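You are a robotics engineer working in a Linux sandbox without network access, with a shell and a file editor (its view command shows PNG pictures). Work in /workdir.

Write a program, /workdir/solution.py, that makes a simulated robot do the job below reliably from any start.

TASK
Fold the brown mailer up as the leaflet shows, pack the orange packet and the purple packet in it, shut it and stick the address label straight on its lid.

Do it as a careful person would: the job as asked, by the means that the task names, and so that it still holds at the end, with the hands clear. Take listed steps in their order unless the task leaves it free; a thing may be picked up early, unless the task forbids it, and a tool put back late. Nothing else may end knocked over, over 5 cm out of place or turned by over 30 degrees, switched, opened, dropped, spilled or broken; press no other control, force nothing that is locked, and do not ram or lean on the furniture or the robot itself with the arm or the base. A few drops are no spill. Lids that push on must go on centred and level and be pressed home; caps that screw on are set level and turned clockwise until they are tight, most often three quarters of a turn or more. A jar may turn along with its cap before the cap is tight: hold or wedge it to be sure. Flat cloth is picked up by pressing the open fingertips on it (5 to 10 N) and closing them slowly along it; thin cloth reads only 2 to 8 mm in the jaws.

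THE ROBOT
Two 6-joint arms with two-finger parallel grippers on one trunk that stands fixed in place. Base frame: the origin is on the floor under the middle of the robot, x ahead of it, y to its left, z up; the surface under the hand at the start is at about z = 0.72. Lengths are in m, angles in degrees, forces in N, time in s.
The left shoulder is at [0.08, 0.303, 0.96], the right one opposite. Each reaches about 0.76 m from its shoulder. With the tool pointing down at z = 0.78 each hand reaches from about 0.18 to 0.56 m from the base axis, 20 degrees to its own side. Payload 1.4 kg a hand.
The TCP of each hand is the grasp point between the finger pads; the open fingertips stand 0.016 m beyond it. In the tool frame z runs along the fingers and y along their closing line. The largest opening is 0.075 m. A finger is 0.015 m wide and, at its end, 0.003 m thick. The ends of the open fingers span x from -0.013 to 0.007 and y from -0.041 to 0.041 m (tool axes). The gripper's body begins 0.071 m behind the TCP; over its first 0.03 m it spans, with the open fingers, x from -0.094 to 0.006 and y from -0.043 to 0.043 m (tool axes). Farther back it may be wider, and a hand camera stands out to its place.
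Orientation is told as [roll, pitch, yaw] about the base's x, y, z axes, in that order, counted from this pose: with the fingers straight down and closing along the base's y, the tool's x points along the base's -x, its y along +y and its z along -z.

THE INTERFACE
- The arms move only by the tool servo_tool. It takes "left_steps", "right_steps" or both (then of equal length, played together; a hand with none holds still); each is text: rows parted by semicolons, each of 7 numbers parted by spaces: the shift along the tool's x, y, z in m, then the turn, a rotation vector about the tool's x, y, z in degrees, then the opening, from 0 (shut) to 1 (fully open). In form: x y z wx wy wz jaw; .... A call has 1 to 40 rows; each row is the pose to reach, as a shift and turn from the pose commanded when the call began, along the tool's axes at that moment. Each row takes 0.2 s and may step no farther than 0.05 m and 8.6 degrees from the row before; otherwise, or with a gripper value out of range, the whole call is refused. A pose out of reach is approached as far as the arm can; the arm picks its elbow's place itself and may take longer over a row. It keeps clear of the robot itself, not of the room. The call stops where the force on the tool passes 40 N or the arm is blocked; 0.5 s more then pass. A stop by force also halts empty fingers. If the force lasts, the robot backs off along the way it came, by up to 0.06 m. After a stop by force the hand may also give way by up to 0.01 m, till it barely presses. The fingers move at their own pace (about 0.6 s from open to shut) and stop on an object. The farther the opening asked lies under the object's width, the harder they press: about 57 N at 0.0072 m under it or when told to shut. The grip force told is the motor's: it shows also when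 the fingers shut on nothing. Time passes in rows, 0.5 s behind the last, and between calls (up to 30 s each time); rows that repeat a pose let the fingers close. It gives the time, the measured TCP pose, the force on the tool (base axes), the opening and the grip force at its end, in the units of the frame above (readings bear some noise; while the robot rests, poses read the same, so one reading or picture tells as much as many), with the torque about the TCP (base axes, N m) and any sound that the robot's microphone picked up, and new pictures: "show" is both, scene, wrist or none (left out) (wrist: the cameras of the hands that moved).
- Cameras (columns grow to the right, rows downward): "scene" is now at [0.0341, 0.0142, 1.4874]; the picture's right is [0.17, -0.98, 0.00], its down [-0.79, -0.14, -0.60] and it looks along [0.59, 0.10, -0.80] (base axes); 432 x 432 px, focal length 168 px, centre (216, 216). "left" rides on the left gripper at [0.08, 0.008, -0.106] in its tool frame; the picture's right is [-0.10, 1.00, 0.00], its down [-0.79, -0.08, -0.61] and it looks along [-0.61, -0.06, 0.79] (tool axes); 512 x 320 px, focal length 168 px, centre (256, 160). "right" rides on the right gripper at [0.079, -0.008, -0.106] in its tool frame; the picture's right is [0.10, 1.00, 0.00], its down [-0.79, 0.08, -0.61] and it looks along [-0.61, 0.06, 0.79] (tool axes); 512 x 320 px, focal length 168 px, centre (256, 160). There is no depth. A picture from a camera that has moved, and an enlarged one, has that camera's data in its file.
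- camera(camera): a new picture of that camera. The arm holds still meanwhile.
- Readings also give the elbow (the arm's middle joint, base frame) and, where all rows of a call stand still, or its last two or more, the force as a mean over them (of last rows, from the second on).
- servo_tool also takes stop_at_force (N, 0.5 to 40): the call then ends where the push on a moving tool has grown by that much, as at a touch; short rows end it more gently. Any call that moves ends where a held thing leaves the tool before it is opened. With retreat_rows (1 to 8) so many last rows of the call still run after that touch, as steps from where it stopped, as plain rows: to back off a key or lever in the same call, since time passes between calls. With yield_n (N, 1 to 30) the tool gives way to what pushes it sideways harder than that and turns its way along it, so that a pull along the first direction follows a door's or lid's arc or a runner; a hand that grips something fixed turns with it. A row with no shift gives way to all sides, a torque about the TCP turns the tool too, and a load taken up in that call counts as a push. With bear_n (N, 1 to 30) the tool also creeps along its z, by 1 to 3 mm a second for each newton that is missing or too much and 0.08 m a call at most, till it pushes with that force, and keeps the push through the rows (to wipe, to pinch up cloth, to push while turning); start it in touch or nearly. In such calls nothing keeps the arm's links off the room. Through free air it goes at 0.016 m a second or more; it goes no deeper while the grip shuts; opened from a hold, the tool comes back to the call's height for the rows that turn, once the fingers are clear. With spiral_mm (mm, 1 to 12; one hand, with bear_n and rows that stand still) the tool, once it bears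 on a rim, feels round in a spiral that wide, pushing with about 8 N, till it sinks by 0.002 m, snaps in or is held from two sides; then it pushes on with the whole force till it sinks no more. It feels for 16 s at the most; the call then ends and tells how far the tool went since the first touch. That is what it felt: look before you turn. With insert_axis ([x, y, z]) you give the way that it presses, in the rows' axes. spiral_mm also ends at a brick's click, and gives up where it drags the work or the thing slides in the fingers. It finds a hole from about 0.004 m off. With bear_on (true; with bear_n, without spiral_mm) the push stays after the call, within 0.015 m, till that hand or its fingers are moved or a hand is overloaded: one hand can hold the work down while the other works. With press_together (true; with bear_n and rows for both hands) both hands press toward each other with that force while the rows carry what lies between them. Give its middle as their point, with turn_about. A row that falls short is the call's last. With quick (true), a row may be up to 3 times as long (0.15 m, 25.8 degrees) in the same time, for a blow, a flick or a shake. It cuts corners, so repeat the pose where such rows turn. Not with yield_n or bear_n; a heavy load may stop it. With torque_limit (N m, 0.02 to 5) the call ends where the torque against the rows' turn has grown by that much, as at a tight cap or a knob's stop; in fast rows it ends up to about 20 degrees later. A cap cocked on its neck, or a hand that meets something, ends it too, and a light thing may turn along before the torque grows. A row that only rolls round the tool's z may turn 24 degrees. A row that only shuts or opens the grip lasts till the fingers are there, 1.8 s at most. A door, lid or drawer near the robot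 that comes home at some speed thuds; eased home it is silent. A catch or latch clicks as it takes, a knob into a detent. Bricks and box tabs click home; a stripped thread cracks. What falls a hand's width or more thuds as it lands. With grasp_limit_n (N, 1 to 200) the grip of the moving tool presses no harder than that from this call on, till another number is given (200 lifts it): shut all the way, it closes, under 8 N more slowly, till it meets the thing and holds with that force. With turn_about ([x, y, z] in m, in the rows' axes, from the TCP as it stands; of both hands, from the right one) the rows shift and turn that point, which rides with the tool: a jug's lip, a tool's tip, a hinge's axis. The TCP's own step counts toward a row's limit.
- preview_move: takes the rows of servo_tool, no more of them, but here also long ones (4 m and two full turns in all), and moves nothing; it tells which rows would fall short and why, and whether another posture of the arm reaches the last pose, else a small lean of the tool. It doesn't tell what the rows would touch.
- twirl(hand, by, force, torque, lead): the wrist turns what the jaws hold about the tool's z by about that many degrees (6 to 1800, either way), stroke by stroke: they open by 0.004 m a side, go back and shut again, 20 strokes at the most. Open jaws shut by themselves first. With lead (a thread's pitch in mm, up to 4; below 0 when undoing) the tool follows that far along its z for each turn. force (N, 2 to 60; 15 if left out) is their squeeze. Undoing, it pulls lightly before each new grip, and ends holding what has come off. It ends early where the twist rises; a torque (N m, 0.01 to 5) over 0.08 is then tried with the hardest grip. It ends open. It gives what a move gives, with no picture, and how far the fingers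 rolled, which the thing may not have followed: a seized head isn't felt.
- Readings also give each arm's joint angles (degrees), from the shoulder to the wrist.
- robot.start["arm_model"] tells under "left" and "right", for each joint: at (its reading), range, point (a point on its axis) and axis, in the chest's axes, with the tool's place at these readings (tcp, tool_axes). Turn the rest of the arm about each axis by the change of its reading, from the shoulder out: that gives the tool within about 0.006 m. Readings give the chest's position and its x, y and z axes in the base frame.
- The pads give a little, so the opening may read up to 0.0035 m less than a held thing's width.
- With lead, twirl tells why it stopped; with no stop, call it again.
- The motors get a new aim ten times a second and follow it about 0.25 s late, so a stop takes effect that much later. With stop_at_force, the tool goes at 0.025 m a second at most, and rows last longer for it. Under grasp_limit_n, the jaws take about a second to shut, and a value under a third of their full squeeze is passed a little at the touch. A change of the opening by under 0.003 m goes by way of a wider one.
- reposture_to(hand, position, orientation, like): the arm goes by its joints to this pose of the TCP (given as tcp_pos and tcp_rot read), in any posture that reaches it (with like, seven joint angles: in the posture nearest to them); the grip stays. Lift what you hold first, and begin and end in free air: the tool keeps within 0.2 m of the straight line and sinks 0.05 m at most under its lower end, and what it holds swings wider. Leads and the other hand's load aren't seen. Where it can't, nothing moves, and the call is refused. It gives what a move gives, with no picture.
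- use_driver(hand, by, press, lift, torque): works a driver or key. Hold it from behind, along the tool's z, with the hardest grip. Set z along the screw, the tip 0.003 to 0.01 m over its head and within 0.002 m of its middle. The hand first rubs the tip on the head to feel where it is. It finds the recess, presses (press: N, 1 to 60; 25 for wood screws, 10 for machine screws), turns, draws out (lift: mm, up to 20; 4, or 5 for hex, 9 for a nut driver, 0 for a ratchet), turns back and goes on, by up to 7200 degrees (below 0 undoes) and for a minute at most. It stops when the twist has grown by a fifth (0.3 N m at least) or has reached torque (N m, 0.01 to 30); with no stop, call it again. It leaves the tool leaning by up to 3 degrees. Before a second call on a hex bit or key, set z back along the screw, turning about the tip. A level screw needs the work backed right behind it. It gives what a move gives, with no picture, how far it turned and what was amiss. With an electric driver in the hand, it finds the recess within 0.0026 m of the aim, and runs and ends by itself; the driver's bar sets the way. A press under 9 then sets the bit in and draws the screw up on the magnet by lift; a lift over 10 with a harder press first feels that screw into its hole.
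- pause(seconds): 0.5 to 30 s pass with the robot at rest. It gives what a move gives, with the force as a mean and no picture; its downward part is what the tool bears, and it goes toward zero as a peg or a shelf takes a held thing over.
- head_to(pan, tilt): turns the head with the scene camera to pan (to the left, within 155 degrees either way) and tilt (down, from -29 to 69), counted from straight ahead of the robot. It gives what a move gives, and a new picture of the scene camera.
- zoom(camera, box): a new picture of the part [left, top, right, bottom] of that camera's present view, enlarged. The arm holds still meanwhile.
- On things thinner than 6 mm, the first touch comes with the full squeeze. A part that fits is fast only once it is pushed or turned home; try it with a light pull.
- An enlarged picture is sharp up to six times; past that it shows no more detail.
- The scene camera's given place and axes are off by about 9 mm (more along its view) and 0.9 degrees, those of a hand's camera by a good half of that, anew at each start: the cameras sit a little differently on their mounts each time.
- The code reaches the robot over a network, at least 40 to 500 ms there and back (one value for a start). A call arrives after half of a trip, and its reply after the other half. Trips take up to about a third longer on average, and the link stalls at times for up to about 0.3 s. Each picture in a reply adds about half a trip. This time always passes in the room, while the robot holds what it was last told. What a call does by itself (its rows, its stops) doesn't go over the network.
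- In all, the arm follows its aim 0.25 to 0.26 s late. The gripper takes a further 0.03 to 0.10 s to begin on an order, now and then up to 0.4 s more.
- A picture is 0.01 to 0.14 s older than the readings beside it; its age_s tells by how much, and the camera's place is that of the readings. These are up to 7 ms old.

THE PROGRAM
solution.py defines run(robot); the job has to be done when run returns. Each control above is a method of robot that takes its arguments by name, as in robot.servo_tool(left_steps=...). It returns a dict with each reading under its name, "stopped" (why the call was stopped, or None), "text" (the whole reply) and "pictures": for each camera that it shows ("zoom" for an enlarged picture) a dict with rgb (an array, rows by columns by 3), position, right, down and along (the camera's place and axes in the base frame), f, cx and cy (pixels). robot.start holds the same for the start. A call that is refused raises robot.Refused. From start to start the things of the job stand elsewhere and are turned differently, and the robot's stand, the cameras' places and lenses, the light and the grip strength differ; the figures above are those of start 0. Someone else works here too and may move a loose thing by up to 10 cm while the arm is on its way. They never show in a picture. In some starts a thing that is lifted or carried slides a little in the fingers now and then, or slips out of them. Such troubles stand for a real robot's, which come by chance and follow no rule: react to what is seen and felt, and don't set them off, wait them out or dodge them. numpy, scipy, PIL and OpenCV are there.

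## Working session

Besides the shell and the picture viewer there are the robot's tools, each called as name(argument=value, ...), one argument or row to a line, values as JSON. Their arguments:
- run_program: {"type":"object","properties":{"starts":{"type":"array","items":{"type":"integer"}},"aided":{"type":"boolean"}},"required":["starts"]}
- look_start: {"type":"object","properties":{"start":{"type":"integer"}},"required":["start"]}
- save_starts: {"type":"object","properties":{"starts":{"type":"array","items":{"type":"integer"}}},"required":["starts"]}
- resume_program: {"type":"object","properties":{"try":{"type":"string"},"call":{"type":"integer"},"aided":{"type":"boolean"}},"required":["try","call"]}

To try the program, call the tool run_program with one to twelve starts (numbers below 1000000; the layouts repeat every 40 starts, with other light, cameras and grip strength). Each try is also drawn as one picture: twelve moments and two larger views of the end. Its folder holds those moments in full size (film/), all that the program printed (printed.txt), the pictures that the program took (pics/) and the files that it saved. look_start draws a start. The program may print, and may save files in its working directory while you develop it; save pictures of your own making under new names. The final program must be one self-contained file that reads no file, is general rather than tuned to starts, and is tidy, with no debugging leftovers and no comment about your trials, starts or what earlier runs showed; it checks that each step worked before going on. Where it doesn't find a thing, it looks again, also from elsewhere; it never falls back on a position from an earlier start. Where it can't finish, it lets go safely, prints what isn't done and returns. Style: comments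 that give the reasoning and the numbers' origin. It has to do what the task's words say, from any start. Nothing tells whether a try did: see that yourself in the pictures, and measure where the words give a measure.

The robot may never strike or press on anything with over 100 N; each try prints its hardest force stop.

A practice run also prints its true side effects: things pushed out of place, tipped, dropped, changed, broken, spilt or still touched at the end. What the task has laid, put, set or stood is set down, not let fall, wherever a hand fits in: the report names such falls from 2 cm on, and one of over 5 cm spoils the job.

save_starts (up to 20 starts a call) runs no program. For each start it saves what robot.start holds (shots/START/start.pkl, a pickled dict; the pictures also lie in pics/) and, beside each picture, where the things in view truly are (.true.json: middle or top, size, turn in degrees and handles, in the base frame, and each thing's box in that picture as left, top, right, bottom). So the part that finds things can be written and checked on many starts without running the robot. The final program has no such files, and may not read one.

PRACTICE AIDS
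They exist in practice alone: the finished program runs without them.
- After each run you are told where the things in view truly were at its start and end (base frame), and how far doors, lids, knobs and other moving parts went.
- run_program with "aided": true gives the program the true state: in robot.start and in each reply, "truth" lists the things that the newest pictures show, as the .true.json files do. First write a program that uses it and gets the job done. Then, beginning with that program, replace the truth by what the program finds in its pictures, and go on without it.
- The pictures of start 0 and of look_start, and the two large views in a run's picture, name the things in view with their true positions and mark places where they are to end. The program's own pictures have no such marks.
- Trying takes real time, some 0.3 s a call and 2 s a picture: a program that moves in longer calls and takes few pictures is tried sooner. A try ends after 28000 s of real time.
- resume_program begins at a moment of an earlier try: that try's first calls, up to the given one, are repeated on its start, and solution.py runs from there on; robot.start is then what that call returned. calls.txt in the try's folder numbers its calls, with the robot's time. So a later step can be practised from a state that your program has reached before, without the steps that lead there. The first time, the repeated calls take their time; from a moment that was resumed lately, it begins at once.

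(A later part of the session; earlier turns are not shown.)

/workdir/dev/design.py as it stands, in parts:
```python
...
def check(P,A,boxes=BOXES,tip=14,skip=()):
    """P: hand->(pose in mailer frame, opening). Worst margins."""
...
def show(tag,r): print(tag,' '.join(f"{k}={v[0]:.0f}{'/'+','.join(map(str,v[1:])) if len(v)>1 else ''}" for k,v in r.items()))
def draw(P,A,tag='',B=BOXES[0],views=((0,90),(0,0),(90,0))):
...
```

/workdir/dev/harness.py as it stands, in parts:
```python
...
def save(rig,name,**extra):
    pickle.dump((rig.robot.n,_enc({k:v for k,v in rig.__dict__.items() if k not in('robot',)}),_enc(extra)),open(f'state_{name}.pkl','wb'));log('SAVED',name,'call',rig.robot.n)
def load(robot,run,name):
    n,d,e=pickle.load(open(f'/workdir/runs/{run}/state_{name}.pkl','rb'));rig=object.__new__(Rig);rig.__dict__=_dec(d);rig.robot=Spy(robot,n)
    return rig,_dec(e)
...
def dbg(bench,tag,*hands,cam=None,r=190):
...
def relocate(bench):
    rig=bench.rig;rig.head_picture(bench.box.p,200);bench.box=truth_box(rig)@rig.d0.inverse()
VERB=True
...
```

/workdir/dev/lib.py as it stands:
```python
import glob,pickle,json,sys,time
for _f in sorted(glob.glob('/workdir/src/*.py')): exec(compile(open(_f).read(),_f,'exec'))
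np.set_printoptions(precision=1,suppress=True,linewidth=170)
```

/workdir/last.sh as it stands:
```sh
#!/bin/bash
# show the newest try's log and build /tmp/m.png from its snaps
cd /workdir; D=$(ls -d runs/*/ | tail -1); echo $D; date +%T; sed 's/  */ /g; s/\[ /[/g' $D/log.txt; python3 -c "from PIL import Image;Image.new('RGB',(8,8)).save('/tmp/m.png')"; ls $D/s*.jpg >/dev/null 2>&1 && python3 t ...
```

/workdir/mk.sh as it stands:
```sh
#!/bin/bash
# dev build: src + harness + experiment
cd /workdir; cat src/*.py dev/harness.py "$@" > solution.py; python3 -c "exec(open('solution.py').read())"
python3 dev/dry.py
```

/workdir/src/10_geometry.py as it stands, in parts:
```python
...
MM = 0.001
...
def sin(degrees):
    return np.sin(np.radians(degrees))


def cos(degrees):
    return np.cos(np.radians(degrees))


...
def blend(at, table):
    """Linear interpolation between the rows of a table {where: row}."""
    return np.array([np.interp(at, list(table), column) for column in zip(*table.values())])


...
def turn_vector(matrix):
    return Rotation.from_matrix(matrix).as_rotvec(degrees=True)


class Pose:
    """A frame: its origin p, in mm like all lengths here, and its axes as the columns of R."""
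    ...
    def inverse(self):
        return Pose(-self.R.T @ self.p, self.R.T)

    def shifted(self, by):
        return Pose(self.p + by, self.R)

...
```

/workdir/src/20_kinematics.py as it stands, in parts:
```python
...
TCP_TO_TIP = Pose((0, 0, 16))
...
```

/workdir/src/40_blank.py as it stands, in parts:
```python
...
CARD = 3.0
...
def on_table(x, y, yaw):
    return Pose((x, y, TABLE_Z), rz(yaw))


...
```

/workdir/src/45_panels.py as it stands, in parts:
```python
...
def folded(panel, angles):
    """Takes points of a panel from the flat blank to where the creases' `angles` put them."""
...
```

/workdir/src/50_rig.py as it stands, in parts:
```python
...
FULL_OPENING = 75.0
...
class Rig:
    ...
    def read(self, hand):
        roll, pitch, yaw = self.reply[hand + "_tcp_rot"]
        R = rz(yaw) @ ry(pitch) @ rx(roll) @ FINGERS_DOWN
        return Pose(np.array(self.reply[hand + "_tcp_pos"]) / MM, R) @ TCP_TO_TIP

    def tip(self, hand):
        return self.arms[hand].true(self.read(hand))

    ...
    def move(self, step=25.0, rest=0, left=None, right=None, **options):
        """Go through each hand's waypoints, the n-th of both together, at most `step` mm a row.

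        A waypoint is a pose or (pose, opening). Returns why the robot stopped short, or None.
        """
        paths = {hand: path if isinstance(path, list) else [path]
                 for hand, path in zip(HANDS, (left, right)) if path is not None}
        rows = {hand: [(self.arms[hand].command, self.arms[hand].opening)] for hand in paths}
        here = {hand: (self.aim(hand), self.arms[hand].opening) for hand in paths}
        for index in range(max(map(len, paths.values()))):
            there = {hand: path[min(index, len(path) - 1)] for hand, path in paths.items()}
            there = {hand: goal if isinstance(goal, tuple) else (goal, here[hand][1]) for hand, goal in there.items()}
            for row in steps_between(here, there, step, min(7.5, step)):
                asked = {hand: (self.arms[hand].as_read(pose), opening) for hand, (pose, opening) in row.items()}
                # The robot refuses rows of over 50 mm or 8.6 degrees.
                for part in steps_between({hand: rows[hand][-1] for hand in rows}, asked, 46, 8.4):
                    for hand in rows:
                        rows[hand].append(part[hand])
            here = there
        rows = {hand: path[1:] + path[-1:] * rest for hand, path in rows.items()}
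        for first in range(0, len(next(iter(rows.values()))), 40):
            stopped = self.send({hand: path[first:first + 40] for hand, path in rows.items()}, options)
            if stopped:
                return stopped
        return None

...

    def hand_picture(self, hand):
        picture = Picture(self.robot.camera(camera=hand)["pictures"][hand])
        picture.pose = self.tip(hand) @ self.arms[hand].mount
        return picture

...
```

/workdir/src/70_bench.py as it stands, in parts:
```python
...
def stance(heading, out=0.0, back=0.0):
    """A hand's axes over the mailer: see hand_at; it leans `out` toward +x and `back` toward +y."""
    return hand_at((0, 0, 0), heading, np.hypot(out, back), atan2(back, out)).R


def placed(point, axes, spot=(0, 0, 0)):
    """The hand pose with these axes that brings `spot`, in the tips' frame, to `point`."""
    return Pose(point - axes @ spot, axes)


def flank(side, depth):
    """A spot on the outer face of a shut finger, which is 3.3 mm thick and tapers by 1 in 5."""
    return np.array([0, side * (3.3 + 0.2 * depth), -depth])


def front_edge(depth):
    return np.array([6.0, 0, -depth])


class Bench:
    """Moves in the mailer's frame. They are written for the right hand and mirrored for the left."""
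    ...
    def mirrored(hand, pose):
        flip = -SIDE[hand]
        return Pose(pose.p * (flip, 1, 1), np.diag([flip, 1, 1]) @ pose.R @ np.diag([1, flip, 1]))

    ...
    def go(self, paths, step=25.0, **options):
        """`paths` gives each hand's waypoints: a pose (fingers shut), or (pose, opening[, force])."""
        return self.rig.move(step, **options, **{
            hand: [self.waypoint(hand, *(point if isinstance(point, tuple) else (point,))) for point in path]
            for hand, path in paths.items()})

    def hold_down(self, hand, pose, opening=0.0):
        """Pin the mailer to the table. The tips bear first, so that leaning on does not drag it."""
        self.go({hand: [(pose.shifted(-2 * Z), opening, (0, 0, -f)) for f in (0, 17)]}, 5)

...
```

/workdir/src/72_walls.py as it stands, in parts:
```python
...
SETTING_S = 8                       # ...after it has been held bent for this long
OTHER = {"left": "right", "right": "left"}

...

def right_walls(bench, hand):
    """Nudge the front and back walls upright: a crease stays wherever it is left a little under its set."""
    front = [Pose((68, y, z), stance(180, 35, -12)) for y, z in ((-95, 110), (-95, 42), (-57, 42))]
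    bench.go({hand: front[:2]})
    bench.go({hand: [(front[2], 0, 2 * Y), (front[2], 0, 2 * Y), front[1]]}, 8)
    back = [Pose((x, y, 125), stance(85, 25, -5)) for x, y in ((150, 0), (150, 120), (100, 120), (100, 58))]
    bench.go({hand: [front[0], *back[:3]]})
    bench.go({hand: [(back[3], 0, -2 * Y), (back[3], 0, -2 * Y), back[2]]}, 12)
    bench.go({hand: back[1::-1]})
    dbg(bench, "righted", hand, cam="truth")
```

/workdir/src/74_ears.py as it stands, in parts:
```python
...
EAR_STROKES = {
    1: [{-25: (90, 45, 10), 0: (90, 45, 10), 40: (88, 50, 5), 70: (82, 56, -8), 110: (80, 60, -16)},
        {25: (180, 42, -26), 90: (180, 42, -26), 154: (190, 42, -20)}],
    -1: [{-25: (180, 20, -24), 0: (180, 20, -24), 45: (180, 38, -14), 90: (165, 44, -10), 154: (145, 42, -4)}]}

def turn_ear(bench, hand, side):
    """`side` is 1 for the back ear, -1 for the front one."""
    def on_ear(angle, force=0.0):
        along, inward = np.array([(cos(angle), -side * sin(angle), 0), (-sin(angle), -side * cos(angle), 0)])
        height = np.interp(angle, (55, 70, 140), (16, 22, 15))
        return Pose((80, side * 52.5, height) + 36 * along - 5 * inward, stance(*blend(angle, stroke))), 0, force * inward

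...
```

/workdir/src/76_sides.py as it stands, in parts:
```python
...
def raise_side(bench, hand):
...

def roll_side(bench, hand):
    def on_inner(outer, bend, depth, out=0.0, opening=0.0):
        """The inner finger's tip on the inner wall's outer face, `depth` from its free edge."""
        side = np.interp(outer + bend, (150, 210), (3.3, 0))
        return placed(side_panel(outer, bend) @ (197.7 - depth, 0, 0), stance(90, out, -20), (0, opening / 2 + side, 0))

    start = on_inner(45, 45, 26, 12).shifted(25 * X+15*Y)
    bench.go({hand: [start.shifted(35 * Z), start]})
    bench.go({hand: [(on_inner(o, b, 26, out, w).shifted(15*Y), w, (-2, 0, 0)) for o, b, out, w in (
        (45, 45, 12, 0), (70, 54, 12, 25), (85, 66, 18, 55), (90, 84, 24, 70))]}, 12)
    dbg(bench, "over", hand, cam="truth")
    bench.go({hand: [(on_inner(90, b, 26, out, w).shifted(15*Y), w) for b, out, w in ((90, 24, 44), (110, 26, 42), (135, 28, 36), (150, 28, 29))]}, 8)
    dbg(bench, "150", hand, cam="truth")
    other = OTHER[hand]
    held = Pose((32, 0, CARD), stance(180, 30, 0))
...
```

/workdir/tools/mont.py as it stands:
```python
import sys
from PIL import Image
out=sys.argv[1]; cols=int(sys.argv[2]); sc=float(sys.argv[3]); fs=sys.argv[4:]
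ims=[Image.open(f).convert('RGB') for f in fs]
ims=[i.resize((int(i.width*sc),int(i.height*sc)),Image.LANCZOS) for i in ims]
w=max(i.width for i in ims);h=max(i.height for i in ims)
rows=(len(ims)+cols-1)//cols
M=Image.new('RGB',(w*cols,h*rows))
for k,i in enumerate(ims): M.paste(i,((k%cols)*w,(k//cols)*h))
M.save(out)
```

View /tmp/m.png

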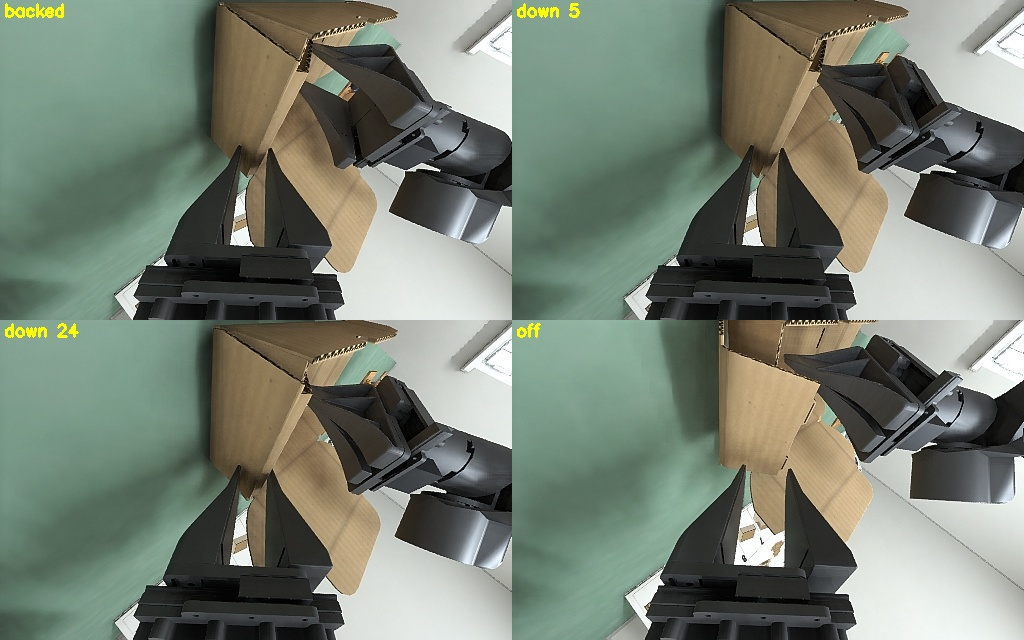

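```bash
cd /workdir; python3 - <<'E'
s=open('src/50_rig.py').read()
a=s.index('        rows = {hand: path[1:] + path[-1:] * rest');b=s.index('    def hand_picture')
s=s[:a]+'''        count = len(next(iter(rows.values()))) - 1 + rest
        rows = {hand: rows.get(hand, [(arm.command, arm.opening)]) for hand, arm in self.arms.items()}
        rows = {hand: (path[1:] + path[-1:] * count)[:count] for hand, path in rows.items()}
        first = 0
        while first < count:
            stopped = self.send({hand: path[first:first + 40] for hand, path in rows.items()}, options)
            if not stopped:
                first += 40
            elif "left the tool" in stopped:
                # Card that gives way between the fingers looks to the robot like a lost load.
                first += int(re.search(r"stopped in row (\\d+)", self.reply["text"])[1]) - 1
            else:
                return stopped
        return None

    def send(self, rows, options):
        steps = {}
        for hand, path in rows.items():
            arm = self.arms[hand]
            back, lines = arm.command.inverse(), []
            for arm.command, arm.opening in path:
                shift = back @ arm.command @ TCP_TO_TIP.inverse()
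                row = [*(shift.p + TCP_TO_TIP.p) * MM, *turn_vector(shift.R), arm.opening / FULL_OPENING]
                lines.append(" ".join(f"{value:.5f}" for value in row))
            steps[hand + "_steps"] = "; ".join(lines)
        self.reply = self.robot.servo_tool(**steps, **options)
        for hand in rows:
            # Rows count from the robot's own command, which stays where a cut-short move ended.
            if self.reply["stopped"] or f"{hand} hand out of reach" in self.reply["text"]:
                self.arms[hand].command = self.read(hand)
        return self.reply["stopped"]

'''+s[b:]
open('src/50_rig.py','w').write(s)
s=open('src/10_geometry.py').read()
open('src/10_geometry.py','w').write('import re\n\n'+s)

s=open('src/72_walls.py').read()
a=s.index('def right_walls')
s=s[:a]+'''def overbend(bench, hand, wall, start):
    """Push a half-raised wall over until it lies at OVERBEND, where its ears have to bend back."""
    side = 1 if wall == "back" else -1

    def on_wall(angle):
        if side > 0:
            axes, spot = stance(*blend(angle, {60: (90, 45, 22), 90: (90, 45, 10), 130: (90, 25, -5)})), front_edge(0)
        else:
            axes, spot = stance(180, 24, -10), flank(-1, 0) + front_edge(0)
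        return placed(folded(wall, {wall: angle}) @ (55, side * 97, 0), axes, spot)

    first = on_wall(start)
    bench.go({hand: [first.shifted((90, 30, 50) if side > 0 else 60 * Z), first]})
    bench.go({hand: [(on_wall(a), 0, 3 * np.array((0, -side * sin(a), cos(a)))) for a in range(80, 140, 14)]}, 8)
    goal, force = on_wall(OVERBEND), 7.0
    for _ in range(8):
        bench.go({hand: [(goal, 0, force * np.array((0, -0.3 * side, -0.95)))]}, 8, rest=5)
        lag = (bench.tip(hand) @ front_edge(0) - goal @ front_edge(0))[2]
        dbg(bench, f"{force:.0f} lag {lag:.1f}", hand, cam="truth")
        if lag < 0.7 or force >= 30:
            break
        force = min(force + max(lag, 2), 30)
    bench.rig.reply = bench.rig.robot.pause(seconds=SETTING_S)
    dbg(bench, "held", hand, cam="scene")
    bench.go({hand: [on_wall(a) for a in (130, 110, 90, 70)] + [first.shifted((90, 30, 50) if side > 0 else 60 * Z)]}, 15)
    dbg(bench, "off", hand, cam="truth")


'''+s[a:]
s=s.replace('OTHER = {','OVERBEND = 151\nOTHER = {')
open('src/72_walls.py','w').write(s)
E
cat > dev/e1.py <<'E'
def main(robot):
    rig,e=load(robot,'044_start1','back');bench=Bench(rig,e['B']);dbg(bench,'')
    aside = Pose((152, 0, CARD), stance(180, 42, 0))
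    bench.go({'left':[(aside.shifted(z*Z),60) for z in(70,10)]});bench.hold_down('left',aside,60);relocate(bench)
    overbend(bench,'right','back',65)
    bench.go({'right':[Pose((140,-40,100),stance(130,30,0))]})
    overbend(bench,'right','front',60)
    relocate(bench);dbg(bench,'','left',cam='scene');save(rig,'walls',B=bench.box)
E
./mk.sh dev/e1.py
```

```text
{'right': (1, 'joint', 2, 12)} overbend:bench.go({hand: [first.shifted((90, 30, 50) if side > 0 else 60 * Z), 
{'right': (1, 'joint', 3, 7)} overbend:bench.go({hand: [on_wall(a) for a in (130, 110, 90, 70)] + [first.shif
dry done
```

resume_program(
  try="044_start1",
  call=107,
  aided=true,
)

```text
start 1: the program ran to its end; ended at 279 s after 26 calls; force stops 0; side effects: ord mailer left inner is still touched; picture: runs/066_start1/film.png
truly, at the start (base frame, m): brown mailer middle [0.414, -0.024, 0.721], turned -91.0 degrees; orange packet middle [0.505, 0.259, 0.728], turned 54.0 degrees; brown mailer inside top [0.418, -0.024, 0.723], turned -91.0 degrees; purple packet middle [0.601, 0.2, 0.728], turned 85.0 degrees; address label middle [0.459, -0.368, 0.795], turned -84.0 degrees; brown mailer right front ear middle [0.333, -0.125, 0.721], turned to -0.0 degrees (shut 90.0, open 0.0); pin cap middle [0.38, 0.535, 0.738], turned -47.0 degrees; brown mailer right wall top middle [0.412, -0.166, 0.721], turned to 0.0 degrees (shut 90.0, open 0.0); brown mailer right outer wall middle [0.412, -0.135, 0.721], turned to -0.0 degrees (shut 90.0, open 0.0); brown mailer right inner wall middle [0.411, -0.196, 0.721], turned to 0.0 degrees (shut 90.0, open 0.0); brown mailer front wall middle [0.334, -0.023, 0.721], turned to 0.0 degrees (shut 90.0, open 0.0); wooden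 hub middle [0.39, 0.615, 0.746], turned -118.0 degrees; axle cap middle [0.445, 0.534, 0.742], turned 81.0 degrees; brown mailer right back ear middle [0.491, -0.128, 0.721], turned to 0.0 degrees (shut 90.0, open 0.0); bobbin cradle middle [0.465, 0.58, 0.73], turned -90.0 degrees; brown mailer back wall middle [0.494, -0.025, 0.721], turned to -0.0 degrees (shut 90.0, open 0.0)
truly, at the end (base frame, m): brown mailer middle [0.365, -0.011, 0.722], turned -81.0 degrees; orange packet middle [0.505, 0.259, 0.728], turned 54.0 degrees; brown mailer inside top [0.369, -0.011, 0.723], turned -81.0 degrees; purple packet middle [0.601, 0.2, 0.728], turned 85.0 degrees; address label middle [0.459, -0.368, 0.795], turned -84.0 degrees; brown mailer left inner wall middle [0.337, 0.159, 0.721], turned to 1.1 degrees (shut 90.0, open 0.0); brown mailer left wall top middle [0.342, 0.129, 0.721], turned to -0.9 degrees (shut 90.0, open 0.0); brown mailer left outer wall middle [0.347, 0.098, 0.721], turned to -0.0 degrees (shut 90.0, open 0.0); brown mailer left front ear middle [0.291, 0.08, 0.748], turned to -14.7 degrees (shut 90.0, open 0.0); brown mailer left back ear middle [0.408, 0.098, 0.748], turned to -19.5 degrees (shut 90.0, open 0.0); brown mailer right front ear middle [0.323, -0.122, 0.748], turned to -14.7 degrees (shut 90.0, open 0.0); brown mailer front wall middle [0.313, -0.02, 0.749], turned to 89.1 degrees (shut 90.0, open 0.0); brown mailer left lid wing middle [0.404, 0.088, 0.828], turned to -12.6 degrees (shut 90.0, open 0.0); brown mailer right lid wing middle [0.429, -0.094, 0.828], turned to 0.7 degrees (shut 90.0, open 0.0); brown mailer lid middle [0.414, -0.003, 0.827], turned to 3.1 degrees (shut 90.0, open 0.0); brown mailer right outer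 wall middle [0.383, -0.121, 0.722], turned to 0.0 degrees (shut 90.0, open 0.0)
truly, parts that move: brown mailer right front ear turns from 90 (shut) to 0 (open) degrees: -0 at the start, -31 to -0 on the way, -14.7 at the end; brown mailer right wall top turns from 90 (shut) to 0 (open) degrees: 0 at the start, 0 to 0 on the way, -0 at the end; brown mailer right outer wall turns from 90 (shut) to 0 (open) degrees: -0 at the start, -0 to 0.7 on the way, 0 at the end; brown mailer right inner wall turns from 90 (shut) to 0 (open) degrees: 0 at the start, 0 to 0.2 on the way, 0.2 at the end; brown mailer front wall turns from 90 (shut) to 0 (open) degrees: 0 at the start, 0 to 149.2 on the way, 89.1 at the end; brown mailer right back ear turns from 90 (shut) to 0 (open) degrees: 0 at the start, -48.2 to 0 on the way, -22.6 at the end; brown mailer back wall turns from 90 (shut) to 0 (open) degrees: -0 at the start, -0 to 145.4 on the way, 90.1 at the end; brown mailer left lid wing turns from 90 (shut) to 0 (open) degrees: -12.3 at the start, -12.6 to -12.3 on the way, -12.6 at the end
```

```bash
cd /workdir && ./last.sh 3 0.9
```

```text
runs/066_start1/
19:51:21
#107 t220 d[-0 -0 0] B=78 F=80 Lfe=-1 Lid=5 Lw=-12 Rw=1
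 ! limit right 5 of 12
#114 t234 7 lag 1.5 d[-0 -0 0] B=144 Lbe=-18 Li=1 Lt=-1 Rbe=-21 Rfe=-1 |r [76.2 5.9 26.1] e[13 -1 10] F[15 2 29]
#116 t237 9 lag -0.4 d[-0 -0 0] B=145 Lbe=-22 Rbe=-25 |r [76.6 4.2 24.1] e[11 2 11] F[15 3 30]
#118 t246 held d[-0 -0 0] Lbe=-42 Rbe=-48 |r [75. 4.1 23.3] e[9 2 10] F[14 3 27]
 ! limit right 8 of 16
#120 t251 off d[-0 -0 0] Lbe=-20 Rbe=-23 |r [140.6 56.5 89. ] e[-1 1 1] F[-2 -8 2]
#125 t262 7 lag 2.5 d[-0 -0 0] B=90 F=146 Lfe=-19 Rfe=-19 |r [49.6 -16.4 28.7] e[-5 2 7] F[2 -4 19]
#127 t265 9 lag 0.6 d[-0 -0 0] F=149 Lfe=-28 Rfe=-28 |r [50. -14.6 26.9] e[-6 4 6] F[0 -2 13]
#129 t274 held d[-0 -0 0] Lfe=-31 Rfe=-31 |r [49.9 -14.2 26.6] e[-6 5 6] F[1 -4 12]
#131 t278 off d[-0 -0 0] F=89 Lfe=-15 Lid=3 Rfe=-15 |r [48.7 -79.8 100.6] e[-1 0 -1] F[1 2 -3]
#133 t278 d[-0 -0 0] |l [155.1 -4.7 -0.5] e[-22 14 17] F[5 -3 26] w59.8
SAVED walls call 133
```

View /tmp/m.png

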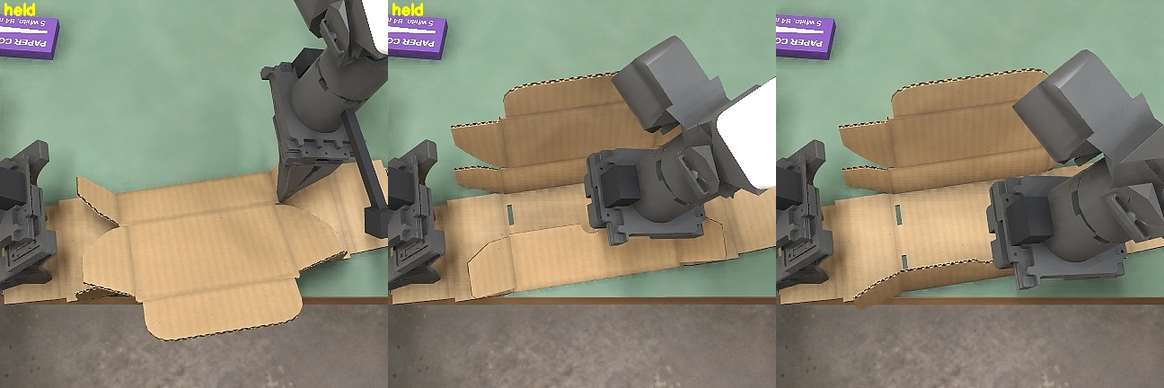

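```bash
cd /workdir; python3 - <<'E'
s=open('src/74_ears.py').read()
s=s.replace('{-25: (90, 45, 10)','{-40: (90, 45, 10)').replace('{-25: (180, 20, -24)','{-40: (180, 20, -24)')
open('src/74_ears.py','w').write(s)
s=open('src/76_sides.py').read()
a=s.index('    start = on_inner(45, 45, 26, 12)')
s=s[:a]+'''    start = on_inner(45, 45, 18, 12).shifted(25 * X)
    bench.go({hand: [start.shifted(35 * Z), start]})
    bench.go({hand: [(on_inner(o, b, 18, out, w), w, (-2, 0, 0)) for o, b, out, w in (
        (45, 45, 12, 0), (70, 54, 12, 25), (85, 66, 18, 55), (90, 84, 24, 70))]}, 12)
    dbg(bench, "over", hand, cam="truth")
    bench.go({hand: [(on_inner(90, b, 18, out, w), w) for b, out, w in ((90, 24, 51), (110, 17, 45))]}, 8)
    dbg(bench, "110", hand, cam="truth")
    bench.go({hand: [(on_inner(90, b, 18, out, w), w) for b, out, w in ((135, 9, 37), (150, 5, 29))]}, 8)
    dbg(bench, "150", hand, cam="truth")
    home = Pose((79.7, 0, 22), stance(90, 0, -20))
    bench.go({hand: [(home.shifted(-4 * X), 20), (home, 11)]}, 8, rest=2)
    dbg(bench, "11", hand, cam=hand)
    bench.go({hand: [(home, 0)]}, 8, rest=3, grasp_limit_n=25)
    dbg(bench, "pinched", hand, cam=hand)
    bench.go({hand: [(home, 30), (home, 30), (home.shifted(70 * Z), 30)]}, grasp_limit_n=200)
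    dbg(bench, "off", hand, cam=hand)


'''
open('src/76_sides.py','w').write(s)
E
cat > dev/e2.py <<'E'
def main(robot):
    global VERB;VERB=False
    rig,e=load(robot,'066_start1','walls');bench=Bench(rig,e['B'])
    bench.go({'right':[Pose((140,-40,100),stance(130,30,0))]})
    turn_ear(bench,'right',1);turn_ear(bench,'right',-1)
    aside = Pose((152, 0, CARD), stance(180, 42, 0));held=Pose((32,0,CARD),stance(180,30,0))
    bench.go({'left':[(aside,60),(aside.shifted(40*Z),60),(held.shifted(40*Z),36),(held.shifted(10*Z),36)]});bench.hold_down('left',held,36);relocate(bench)
    save(rig,'held',B=bench.box)
    raise_side(bench,'right')
    right_walls(bench,'right')
    save(rig,'raised',B=bench.box)
    roll_side(bench,'right')
    relocate(bench);save(rig,'side',B=bench.box)
E
./mk.sh dev/e2.py
```

```text
dry done
```

resume_program(
  try="066_start1",
  call=133,
  aided=true,
)

```text
start 1: the program ran to its end; ended at 374 s after 37 calls; force stops 1, the hardest at 47 N; side effects: ord mailer is still touched; ord mailer right inner is still touched; ord mailer right dust is still touched; picture: runs/067_start1/film.png
truly, at the start (base frame, m): brown mailer middle [0.414, -0.024, 0.721], turned -91.0 degrees; orange packet middle [0.505, 0.259, 0.728], turned 54.0 degrees; brown mailer inside top [0.418, -0.024, 0.723], turned -91.0 degrees; purple packet middle [0.601, 0.2, 0.728], turned 85.0 degrees; address label middle [0.459, -0.368, 0.795], turned -84.0 degrees; brown mailer right front ear middle [0.333, -0.125, 0.721], turned to -0.0 degrees (shut 90.0, open 0.0); pin cap middle [0.38, 0.535, 0.738], turned -47.0 degrees; brown mailer right wall top middle [0.412, -0.166, 0.721], turned to 0.0 degrees (shut 90.0,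 open 0.0); brown mailer right outer wall middle [0.412, -0.135, 0.721], turned to -0.0 degrees (shut 90.0, open 0.0); brown mailer right inner wall middle [0.411, -0.196, 0.721], turned to 0.0 degrees (shut 90.0, open 0.0); brown mailer front wall middle [0.334, -0.023, 0.721], turned to 0.0 degrees (shut 90.0, open 0.0); wooden hub middle [0.39, 0.615, 0.746], turned -118.0 degrees; axle cap middle [0.445, 0.534, 0.742], turned 81.0 degrees; brown mailer right back ear middle [0.491, -0.128, 0.721], turned to 0.0 degrees (shut 90.0, open 0.0); bobbin cradle middle [0.465, 0.58, 0.73], turned -90.0 degrees; brown mailer back wall middle [0.494, -0.025, 0.721], turned to -0.0 degrees (shut 90.0, open 0.0)
truly, at the end (base frame, m): brown mailer middle [0.383, -0.014, 0.734], turned -76.0 degrees; brown mailer inside top [0.387, -0.013, 0.736], turned -76.0 degrees; purple packet middle [0.601, 0.2, 0.728], turned 85.0 degrees; address label middle [0.459, -0.368, 0.795], turned -84.0 degrees; brown mailer right inner wall middle [0.415, -0.142, 0.79], turned to 8.1 degrees (shut 90.0, open 0.0); brown mailer right wall top middle [0.416, -0.146, 0.76], turned to 79.5 degrees (shut 90.0, open 0.0); brown mailer front wall middle [0.33, -0.023, 0.76], turned to 87.4 degrees (shut 90.0, open 0.0); brown mailer right outer wall middle [0.41, -0.12, 0.751], turned to 3.1 degrees (shut 90.0, open 0.0); brown mailer left outer wall middle [0.357, 0.093, 0.722], turned to 8.0 degrees (shut 90.0, open 0.0); brown mailer right back ear middle [0.431, -0.08, 0.773], turned to 88.4 degrees (shut 90.0, open 0.0); brown mailer right front ear middle [0.356, -0.122, 0.774], turned to 3.6 degrees (shut 90.0, open 0.0); brown mailer left front ear middle [0.3, 0.073, 0.745], turned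 to -15.9 degrees (shut 90.0, open 0.0); brown mailer back wall middle [0.434, 0.003, 0.762], turned to 87.3 degrees (shut 90.0, open 0.0); brown mailer right lid wing middle [0.46, -0.073, 0.853], turned to -3.2 degrees (shut 90.0, open 0.0); brown mailer left back ear middle [0.416, 0.102, 0.745], turned to -17.0 degrees (shut 90.0, open 0.0); brown mailer left wall top middle [0.349, 0.123, 0.722], turned to 0.0 degrees (shut 90.0, open 0.0)
truly, parts that move: brown mailer right front ear turns from 90 (shut) to 0 (open) degrees: -0 at the start, -31 to 3.6 on the way, 3.6 at the end; brown mailer right wall top turns from 90 (shut) to 0 (open) degrees: 0 at the start, 0 to 79.5 on the way, 79.5 at the end; brown mailer right outer wall turns from 90 (shut) to 0 (open) degrees: -0 at the start, -0 to 3.1 on the way, 3.1 at the end; brown mailer right inner wall turns from 90 (shut) to 0 (open) degrees: 0 at the start, -0.8 to 13.3 on the way, 8.1 at the end; brown mailer front wall turns from 90 (shut) to 0 (open) degrees: 0 at the start, 0 to 149.2 on the way, 87.4 at the end; brown mailer right back ear turns from 90 (shut) to 0 (open) degrees: 0 at the start, -48.2 to 158.2 on the way, 88.4 at the end; brown mailer back wall turns from 90 (shut) to 0 (open) degrees: -0 at the start, -0 to 151.4 on the way, 87.3 at the end; brown mailer left lid wing turns from 90 (shut) to 0 (open) degrees: -12.3 at the start, -12.7 to -12.3 on the way, -12.7 at the end
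```

```bash
cd /workdir && ./last.sh 3 0.8
```

```text
runs/067_start1/
19:55:45
#139 t293 most d[1 -0 0] B=86 Lbe=-20 Lfe=-15 Li=1 Rbe=105 Rfe=-15 |r [72.2 18.6 19.7] e[1 1 0] F[2 1 2]
#146 t315 most d[1 -0 0] B=78 Rbe=152 |r [48.6 34.1 15.8] e[-1 -1 -1] F[1 0 1]
#148 t318 off d[1 -0 0] Rbe=88 |r [152.2 24.8 66.7] e[0 1 -1] F[0 1 -4]
#155 t338 most d[3 13 4] F=115 Rfe=2 Ri=1 |r [49.2 -36.3 15.1] e[-1 -7 1] F[1 -4 2]
#157 t342 off d[3 16 5] Lw=-13 Rfe=3 |r [152.9 -24.6 67. ] e[0 -1 -1] F[-1 1 -4]
SAVED held call 160
#165 t363 stroke d[0 0 0] F=89 Ri=13 Ro=3 Rt=58 |r [158.5 2.4 60.2] e[8 -2 3] F[4 -2 1]
#169 t370 gripped d[0 0 0] F=88 Rt=75 |r [141.2 7.2 43.2] e[1 0 1] F[0 2 2] w2.2
 ! 170 stopped in row 11 (left hand): the force on the tool passed its limit at 47 N (the readings are from after the stop); the commanded pose is now the measured one
EXC AssertionError() [('main', "raise_side(bench,'right')"), ('raise_side', 'bench.go({hand: [(gripping(o, 90 - 0.88 * o), 0, 3 * np.arra'), ('go', 'return self.rig.move(step, **options, **{'), ('move', 'stopped = self.send({hand: path[first:first + 40] for hand, ')]
```

View /tmp/m.png

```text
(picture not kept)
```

```bash
cd /workdir && sed -i 's/np.interp(angle, (55, 70, 140), (16, 22, 15))/np.interp(angle, (40, 75, 140), (8, 20, 15))/' src/74_ears.py && ./mk.sh dev/e2.py
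```

```text
dry done
```

resume_program(
  try="066_start1",
  call=133,
  aided=true,
)

```text
start 1: the program ran to its end; ended at 432 s after 65 calls; force stops 0; side effects: ord mailer is still touched; ord mailer flap is still touched; picture: runs/068_start1/film.png
truly, at the start (base frame, m): brown mailer middle [0.414, -0.024, 0.721], turned -91.0 degrees; orange packet middle [0.505, 0.259, 0.728], turned 54.0 degrees; brown mailer inside top [0.418, -0.024, 0.723], turned -91.0 degrees; purple packet middle [0.601, 0.2, 0.728], turned 85.0 degrees; address label middle [0.459, -0.368, 0.795], turned -84.0 degrees; brown mailer right front ear middle [0.333, -0.125, 0.721], turned to -0.0 degrees (shut 90.0, open 0.0); pin cap middle [0.38, 0.535, 0.738], turned -47.0 degrees; brown mailer right wall top middle [0.412, -0.166, 0.721], turned to 0.0 degrees (shut 90.0, open 0.0); brown mailer right outer wall middle [0.412, -0.135, 0.721], turned to -0.0 degrees (shut 90.0, open 0.0); brown mailer right inner wall middle [0.411, -0.196, 0.721], turned to 0.0 degrees (shut 90.0, open 0.0); brown mailer front wall middle [0.334, -0.023, 0.721], turned to 0.0 degrees (shut 90.0, open 0.0); wooden hub middle [0.39, 0.615, 0.746], turned -118.0 degrees; axle cap middle [0.445, 0.534, 0.742], turned 81.0 degrees; brown mailer right back ear middle [0.491, -0.128, 0.721], turned to 0.0 degrees (shut 90.0, open 0.0); bobbin cradle middle [0.465, 0.58, 0.73], turned -90.0 degrees; brown mailer back wall middle [0.494, -0.025, 0.721], turned to -0.0 degrees (shut 90.0, open 0.0)
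truly, at the end (base frame, m): brown mailer middle [0.369, -0.013, 0.721], turned -79.0 degrees; orange packet middle [0.505, 0.259, 0.728], turned 54.0 degrees; brown mailer inside top [0.373, -0.012, 0.723], turned -79.0 degrees; purple packet middle [0.601, 0.2, 0.728], turned 85.0 degrees; address label middle [0.459, -0.368, 0.795], turned -84.0 degrees; brown mailer right inner wall middle [0.387, -0.103, 0.783], turned to 63.5 degrees (shut 90.0, open 0.0); brown mailer front wall middle [0.318, -0.023, 0.749], turned to 89.0 degrees (shut 90.0, open 0.0); brown mailer back wall middle [0.425, -0.002, 0.749], turned to 81.3 degrees (shut 90.0, open 0.0); brown mailer left outer wall middle [0.348, 0.096, 0.722], turned to 0.2 degrees (shut 90.0, open 0.0); brown mailer right wall top middle [0.392, -0.128, 0.768], turned to 39.6 degrees (shut 90.0, open 0.0); brown mailer right front ear middle [0.356, -0.097, 0.748], turned to 89.4 degrees (shut 90.0, open 0.0); brown mailer right lid wing middle [0.451, -0.09, 0.827], turned to 6.3 degrees (shut 90.0, open 0.0); brown mailer left front ear middle [0.292, 0.076, 0.747], turned to -14.6 degrees (shut 90.0, open 0.0); brown mailer left back ear middle [0.412, 0.099, 0.746], turned to -19.3 degrees (shut 90.0, open 0.0); brown mailer right outer wall middle [0.389, -0.111, 0.743], turned to 51.8 degrees (shut 90.0, open 0.0); brown mailer left wall top middle [0.342, 0.127, 0.722], turned to -0.9 degrees (shut 90.0, open 0.0)
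truly, parts that move: brown mailer right front ear turns from 90 (shut) to 0 (open) degrees: -0 at the start, -14.7 to 152.5 on the way, 89.4 at the end; brown mailer right wall top turns from 90 (shut) to 0 (open) degrees: 0 at the start, 0 to 73.5 on the way, 39.6 at the end; brown mailer right outer wall turns from 90 (shut) to 0 (open) degrees: -0 at the start, -0 to 90.5 on the way, 51.8 at the end; brown mailer right inner wall turns from 90 (shut) to 0 (open) degrees: 0 at the start, -5.4 to 112.6 on the way, 63.5 at the end; brown mailer front wall turns from 90 (shut) to 0 (open) degrees: 0 at the start, 0 to 89.3 on the way, 89 at the end; brown mailer right back ear turns from 90 (shut) to 0 (open) degrees: 0 at the start, -22.6 to 156.4 on the way, 87.5 at the end; brown mailer back wall turns from 90 (shut) to 0 (open) degrees: -0 at the start, -0 to 90.1 on the way, 81.3 at the end; brown mailer left inner wall turns from 90 (shut) to 0 (open) degrees: 1.1 at the start, 1.1 to 1.1 on the way, 1.1 at the end
```

```bash
cd /workdir && ./last.sh 3 0.8
```

```text
runs/068_start1/
20:06:52
#139 t293 most d[1 -0 0] Lbe=-20 Lfe=-15 Li=1 Rbe=104 Rfe=-15 |r [72.7 18.2 17.5] e[2 0 -2] F[1 1 0]
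#147 t316 most d[1 -0 0] B=77 Rbe=151 |r [49.3 34. 15.4] e[0 2 0] F[1 -2 2]
#149 t319 off d[1 -0 0] Rbe=88 |r [153.5 27. 64.2] e[1 3 0] F[-1 1 -4]
#154 t337 most d[1 -0 0] F=82 Rfe=152 |r [48.8 -35.8 16.1] e[1 5 1] F[1 0 1]
#156 t341 off d[1 -0 0] Rfe=91 |r [153. -23.1 62.7] e[0 1 -2] F[0 0 -3]
SAVED held call 159
#164 t362 stroke d[0 1 0] Ri=-2 Rt=3 |r [149. 6.1 58.5] e[-1 1 1] F[2 -2 1]
#169 t374 stroke d[0 1 0] Ri=13 Ro=4 Rt=56 |r [158.7 2.2 61.9] e[9 -3 4] F[5 -3 2]
#173 t381 gripped d[0 1 0] Ro=3 Rt=74 |r [141.7 6.6 42.3] e[1 0 0] F[-1 2 1] w2.0
#175 t389 up d[1 1 0] Rbe=90 Ri=-5 Ro=90 Rt=16 |r [73.8 8.1 95.3] e[9 -2 -2] F[6 -6 -6] w2.0
#177 t393 let go d[1 1 0] Rbe=88 Ri=2 Ro=49 Rt=36 |r [123.7 7.9 115.2] e[0 1 -1] F[-3 4 -2] w20.1
#183 t413 righted d[1 2 0] B=81 F=89 Lid=2 Lw=-13 Rw=7 |r [151.3 0.6 125. ] e[1 1 0] F[0 6 -2]
SAVED raised call 183
#186 t418 over d[1 2 0] Rbe=90 Ri=11 Ro=90 Rt=66 |r [71.2 2.4 53.7] e[0 0 2] F[1 -1 5] w69.9
#188 t420 110 d[1 2 0] Ri=35 Rt=71 |r [65.6 1.5 43.1] e[0 0 2] F[4 -5 2] w45.8
 ! 189 stopped in row 3 (right hand): the held thing left the tool; the commanded pose is now the measured one
#191 t424 150 d[1 4 2] Rbe=89 Rfe=90 Ri=80 Ro=88 Rt=66 |r [71.5 3.7 29.7] e[-1 4 2] F[0 3 2] w29.0
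#193 t426 11 d[1 4 2] Ri=106 Ro=89 |r [79.5 3.2 25.1] e[0 3 3] F[0 0 3] w10.3
#195 t428 pinched d[1 4 2] Ri=113 Rt=67 |r [79.9 2.7 23.7] e[0 3 2] F[0 5 2] w8.8
#197 t431 off d[2 4 2] Rbe=88 Ri=64 Ro=52 Rt=40 |r [78.2 -2.3 90.1] e[-1 -2 -2] F[1 0 -3] w30.0
SAVED side call 198
```

View /tmp/m.png

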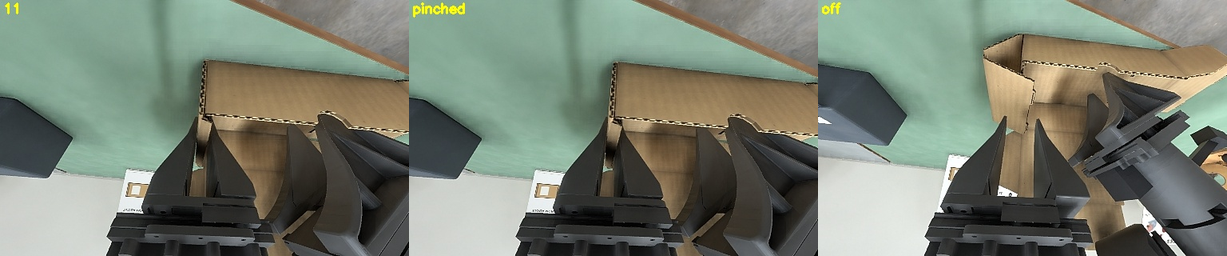

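```bash
cd /workdir; cat > /tmp/d.py <<'E'
exec(open('/workdir/dev/design.py').read())
A={'front':90,'back':90,'lid':4,'wing':5,'front ear':90,'back ear':90,'outer':90,'top':90,'inner':90}
for yaw in(-80,-90,-100):
  boxes=[on_table(365,-10,yaw)]
  for hy,hb,ry_,rb in((0,0,0,-20),(10,-18,-12,-28),(15,-25,-5,-33)):
    R=Pose((80,ry_,22),stance(90,0,rb))
    L=Bench.mirrored('left',Pose((32,hy,3),stance(180,30,hb)))
    show(str((yaw,hy,hb,ry_,rb)),check({'left':(L,30),'right':(R,12)},A,boxes,skip=('R outer','R top','R inner','R front ear','R back ear')))
cv2.imwrite('/tmp/m.png',draw({'left':(L,30),'right':(R,12)},A,B=on_table(365,0,-90)))
E
python3 /tmp/d.py
```

```text
(-80, 0, 0, 0, -20) ql=58/2,0 bar=66 cardl=-1/tuck table=14 qr=59/2,0 cardr=-1/R wing hands=24/finger,body
(-80, 10, -18, -12, -28) ql=46/2,0 bar=41 cardl=-1/front table=7 qr=47/2,0 cardr=5/R wing hands=19/finger,body
(-80, 15, -25, -5, -33) ql=43/2,0 bar=41 cardl=-1/front table=4 qr=43/2,0 cardr=7/R wing hands=19/finger,body
(-90, 0, 0, 0, -20) ql=62/2,0 bar=53 cardl=-0/tuck table=14 qr=56/2,0 cardr=-1/R wing hands=24/w5,w5
(-90, 10, -18, -12, -28) ql=47/2,0 bar=27 cardl=-1/front table=7 qr=46/2,0 cardr=5/R wing hands=17/w5,w5
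(-90, 15, -25, -5, -33) ql=43/2,0 bar=28 cardl=-1/front table=4 qr=43/2,0 cardr=7/R wing hands=19/finger,body
(-100, 0, 0, 0, -20) ql=57/5,0 bar=38 cardl=-1/tuck table=14 qr=55/2,0 cardr=-1/R wing hands=24/finger,body
(-100, 10, -18, -12, -28) ql=50/2,0 bar=13 cardl=-1/front table=7 qr=47/2,0 cardr=5/R wing hands=19/finger,body
(-100, 15, -25, -5, -33) ql=45/2,0 bar=13 cardl=-1/front table=4 qr=45/2,0 cardr=7/R wing hands=19/finger,body
```

View /tmp/m.png

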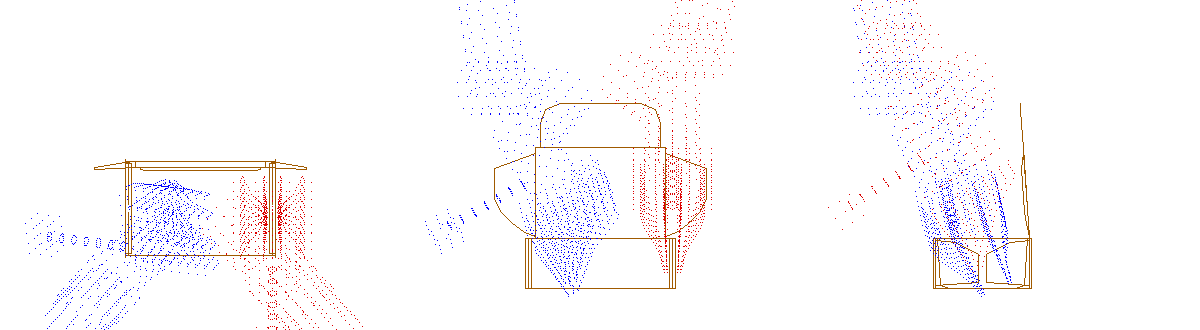

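View /workdir/runs/068_start1/film.png

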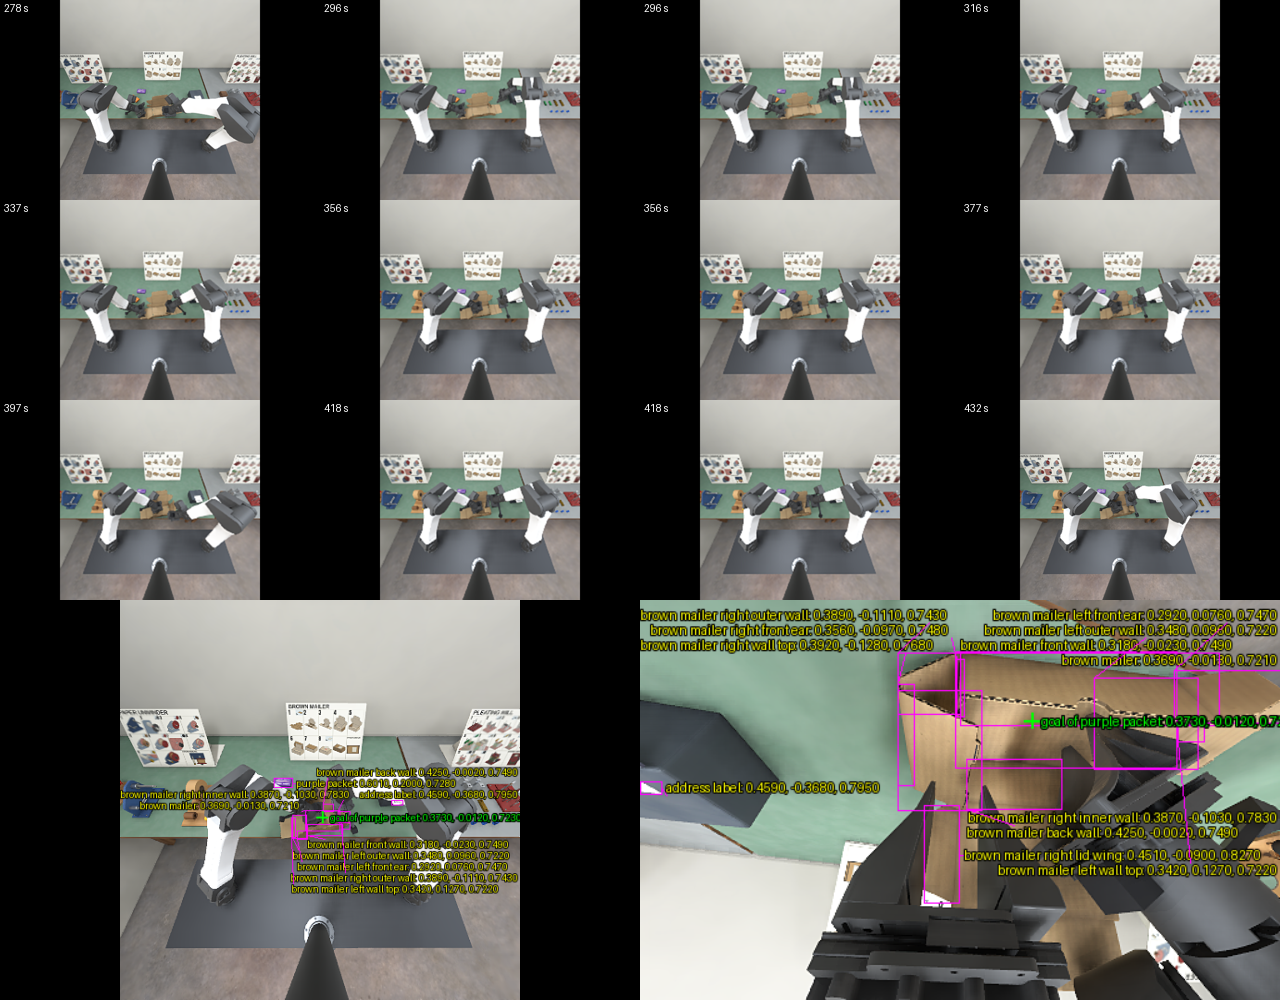

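```bash
cd /workdir && cat > /tmp/d.py <<'E'
exec(open('/workdir/dev/design.py').read())
A={'front':90,'back':90,'lid':4,'wing':5,'R front ear':90,'R back ear':90,'R outer':90,'R top':90,'R inner':90}
boxes=[on_table(365,-10,y) for y in(-80,-95)]
for hx,hy,hd,ho,hb,w in((40,6,180,33,-10,24),(40,10,180,33,-13,24),(45,8,175,36,-12,24),(45,8,185,36,-12,24)):
    R=Pose((80,-12,22),stance(90,0,-33))
    L=Bench.mirrored('left',Pose((hx,hy,3),stance(hd,ho,hb)))
    show(str((hx,hy,hd,ho,hb,w,L.R[2,1].round(2))),check({'left':(L,w),'right':(R,12)},A,boxes,skip=('R outer','R top','R inner','R front ear','R back ear','floor')))
E
python3 /tmp/d.py
sed -i 's/(100, 120), (100, 58))/(100, 120), (100, 42))/' src/72_walls.py
python3 - <<'E'
s=open('/workdir/src/76_sides.py').read()
a=s.index('def roll_side')
s=s[:a]+s[a:].replace('stance(90, out, -20)','stance(90, out, -33)').replace('(197.7 - depth, 0, 0)','(197.7 - depth, -12, 0)').replace('Pose((79.7, 0, 22), stance(90, 0, -20))','Pose((79.7, -12, 22), stance(90, 0, -33))')
open('/workdir/src/76_sides.py','w').write(s)
E
cat > dev/e2.py <<'E'
def main(robot):
    global VERB;VERB=False
    rig,e=load(robot,'068_start1','raised');bench=Bench(rig,e['B'])
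    old=Pose((32,0,CARD),stance(180,30,0));held=Pose((45,8,CARD),stance(180,35,-12))
    bench.go({'left':[(old,36),(old.shifted(15*Z),36),(held.shifted(12*Z),0)]});bench.hold_down('left',held,0);relocate(bench)
    right_walls(bench,'right')
    save(rig,'raised',B=bench.box)
    roll_side(bench,'right')
    relocate(bench);save(rig,'side',B=bench.box)
E
./mk.sh dev/e2.py
```

```text
(40, 6, 180, 33, -10, 24, np.float64(0.16)) ql=47/2,0 bar=13 cardl=-1/tuck table=10 qr=42/2,0 cardr=7/front hands=35/finger,body
(40, 10, 180, 33, -13, 24, np.float64(0.21)) ql=45/2,0 bar=13 cardl=4/L front ear table=9 qr=42/2,0 cardr=7/front hands=34/finger,body
(45, 8, 175, 36, -12, 24, np.float64(0.14)) ql=43/2,0 bar=13 cardl=1/tuck table=9 qr=42/2,0 cardr=7/front hands=43/finger,body
(45, 8, 185, 36, -12, 24, np.float64(0.24)) ql=42/2,0 bar=13 cardl=2/L front ear table=7 qr=42/2,0 cardr=7/front hands=47/finger,body
dry done
```

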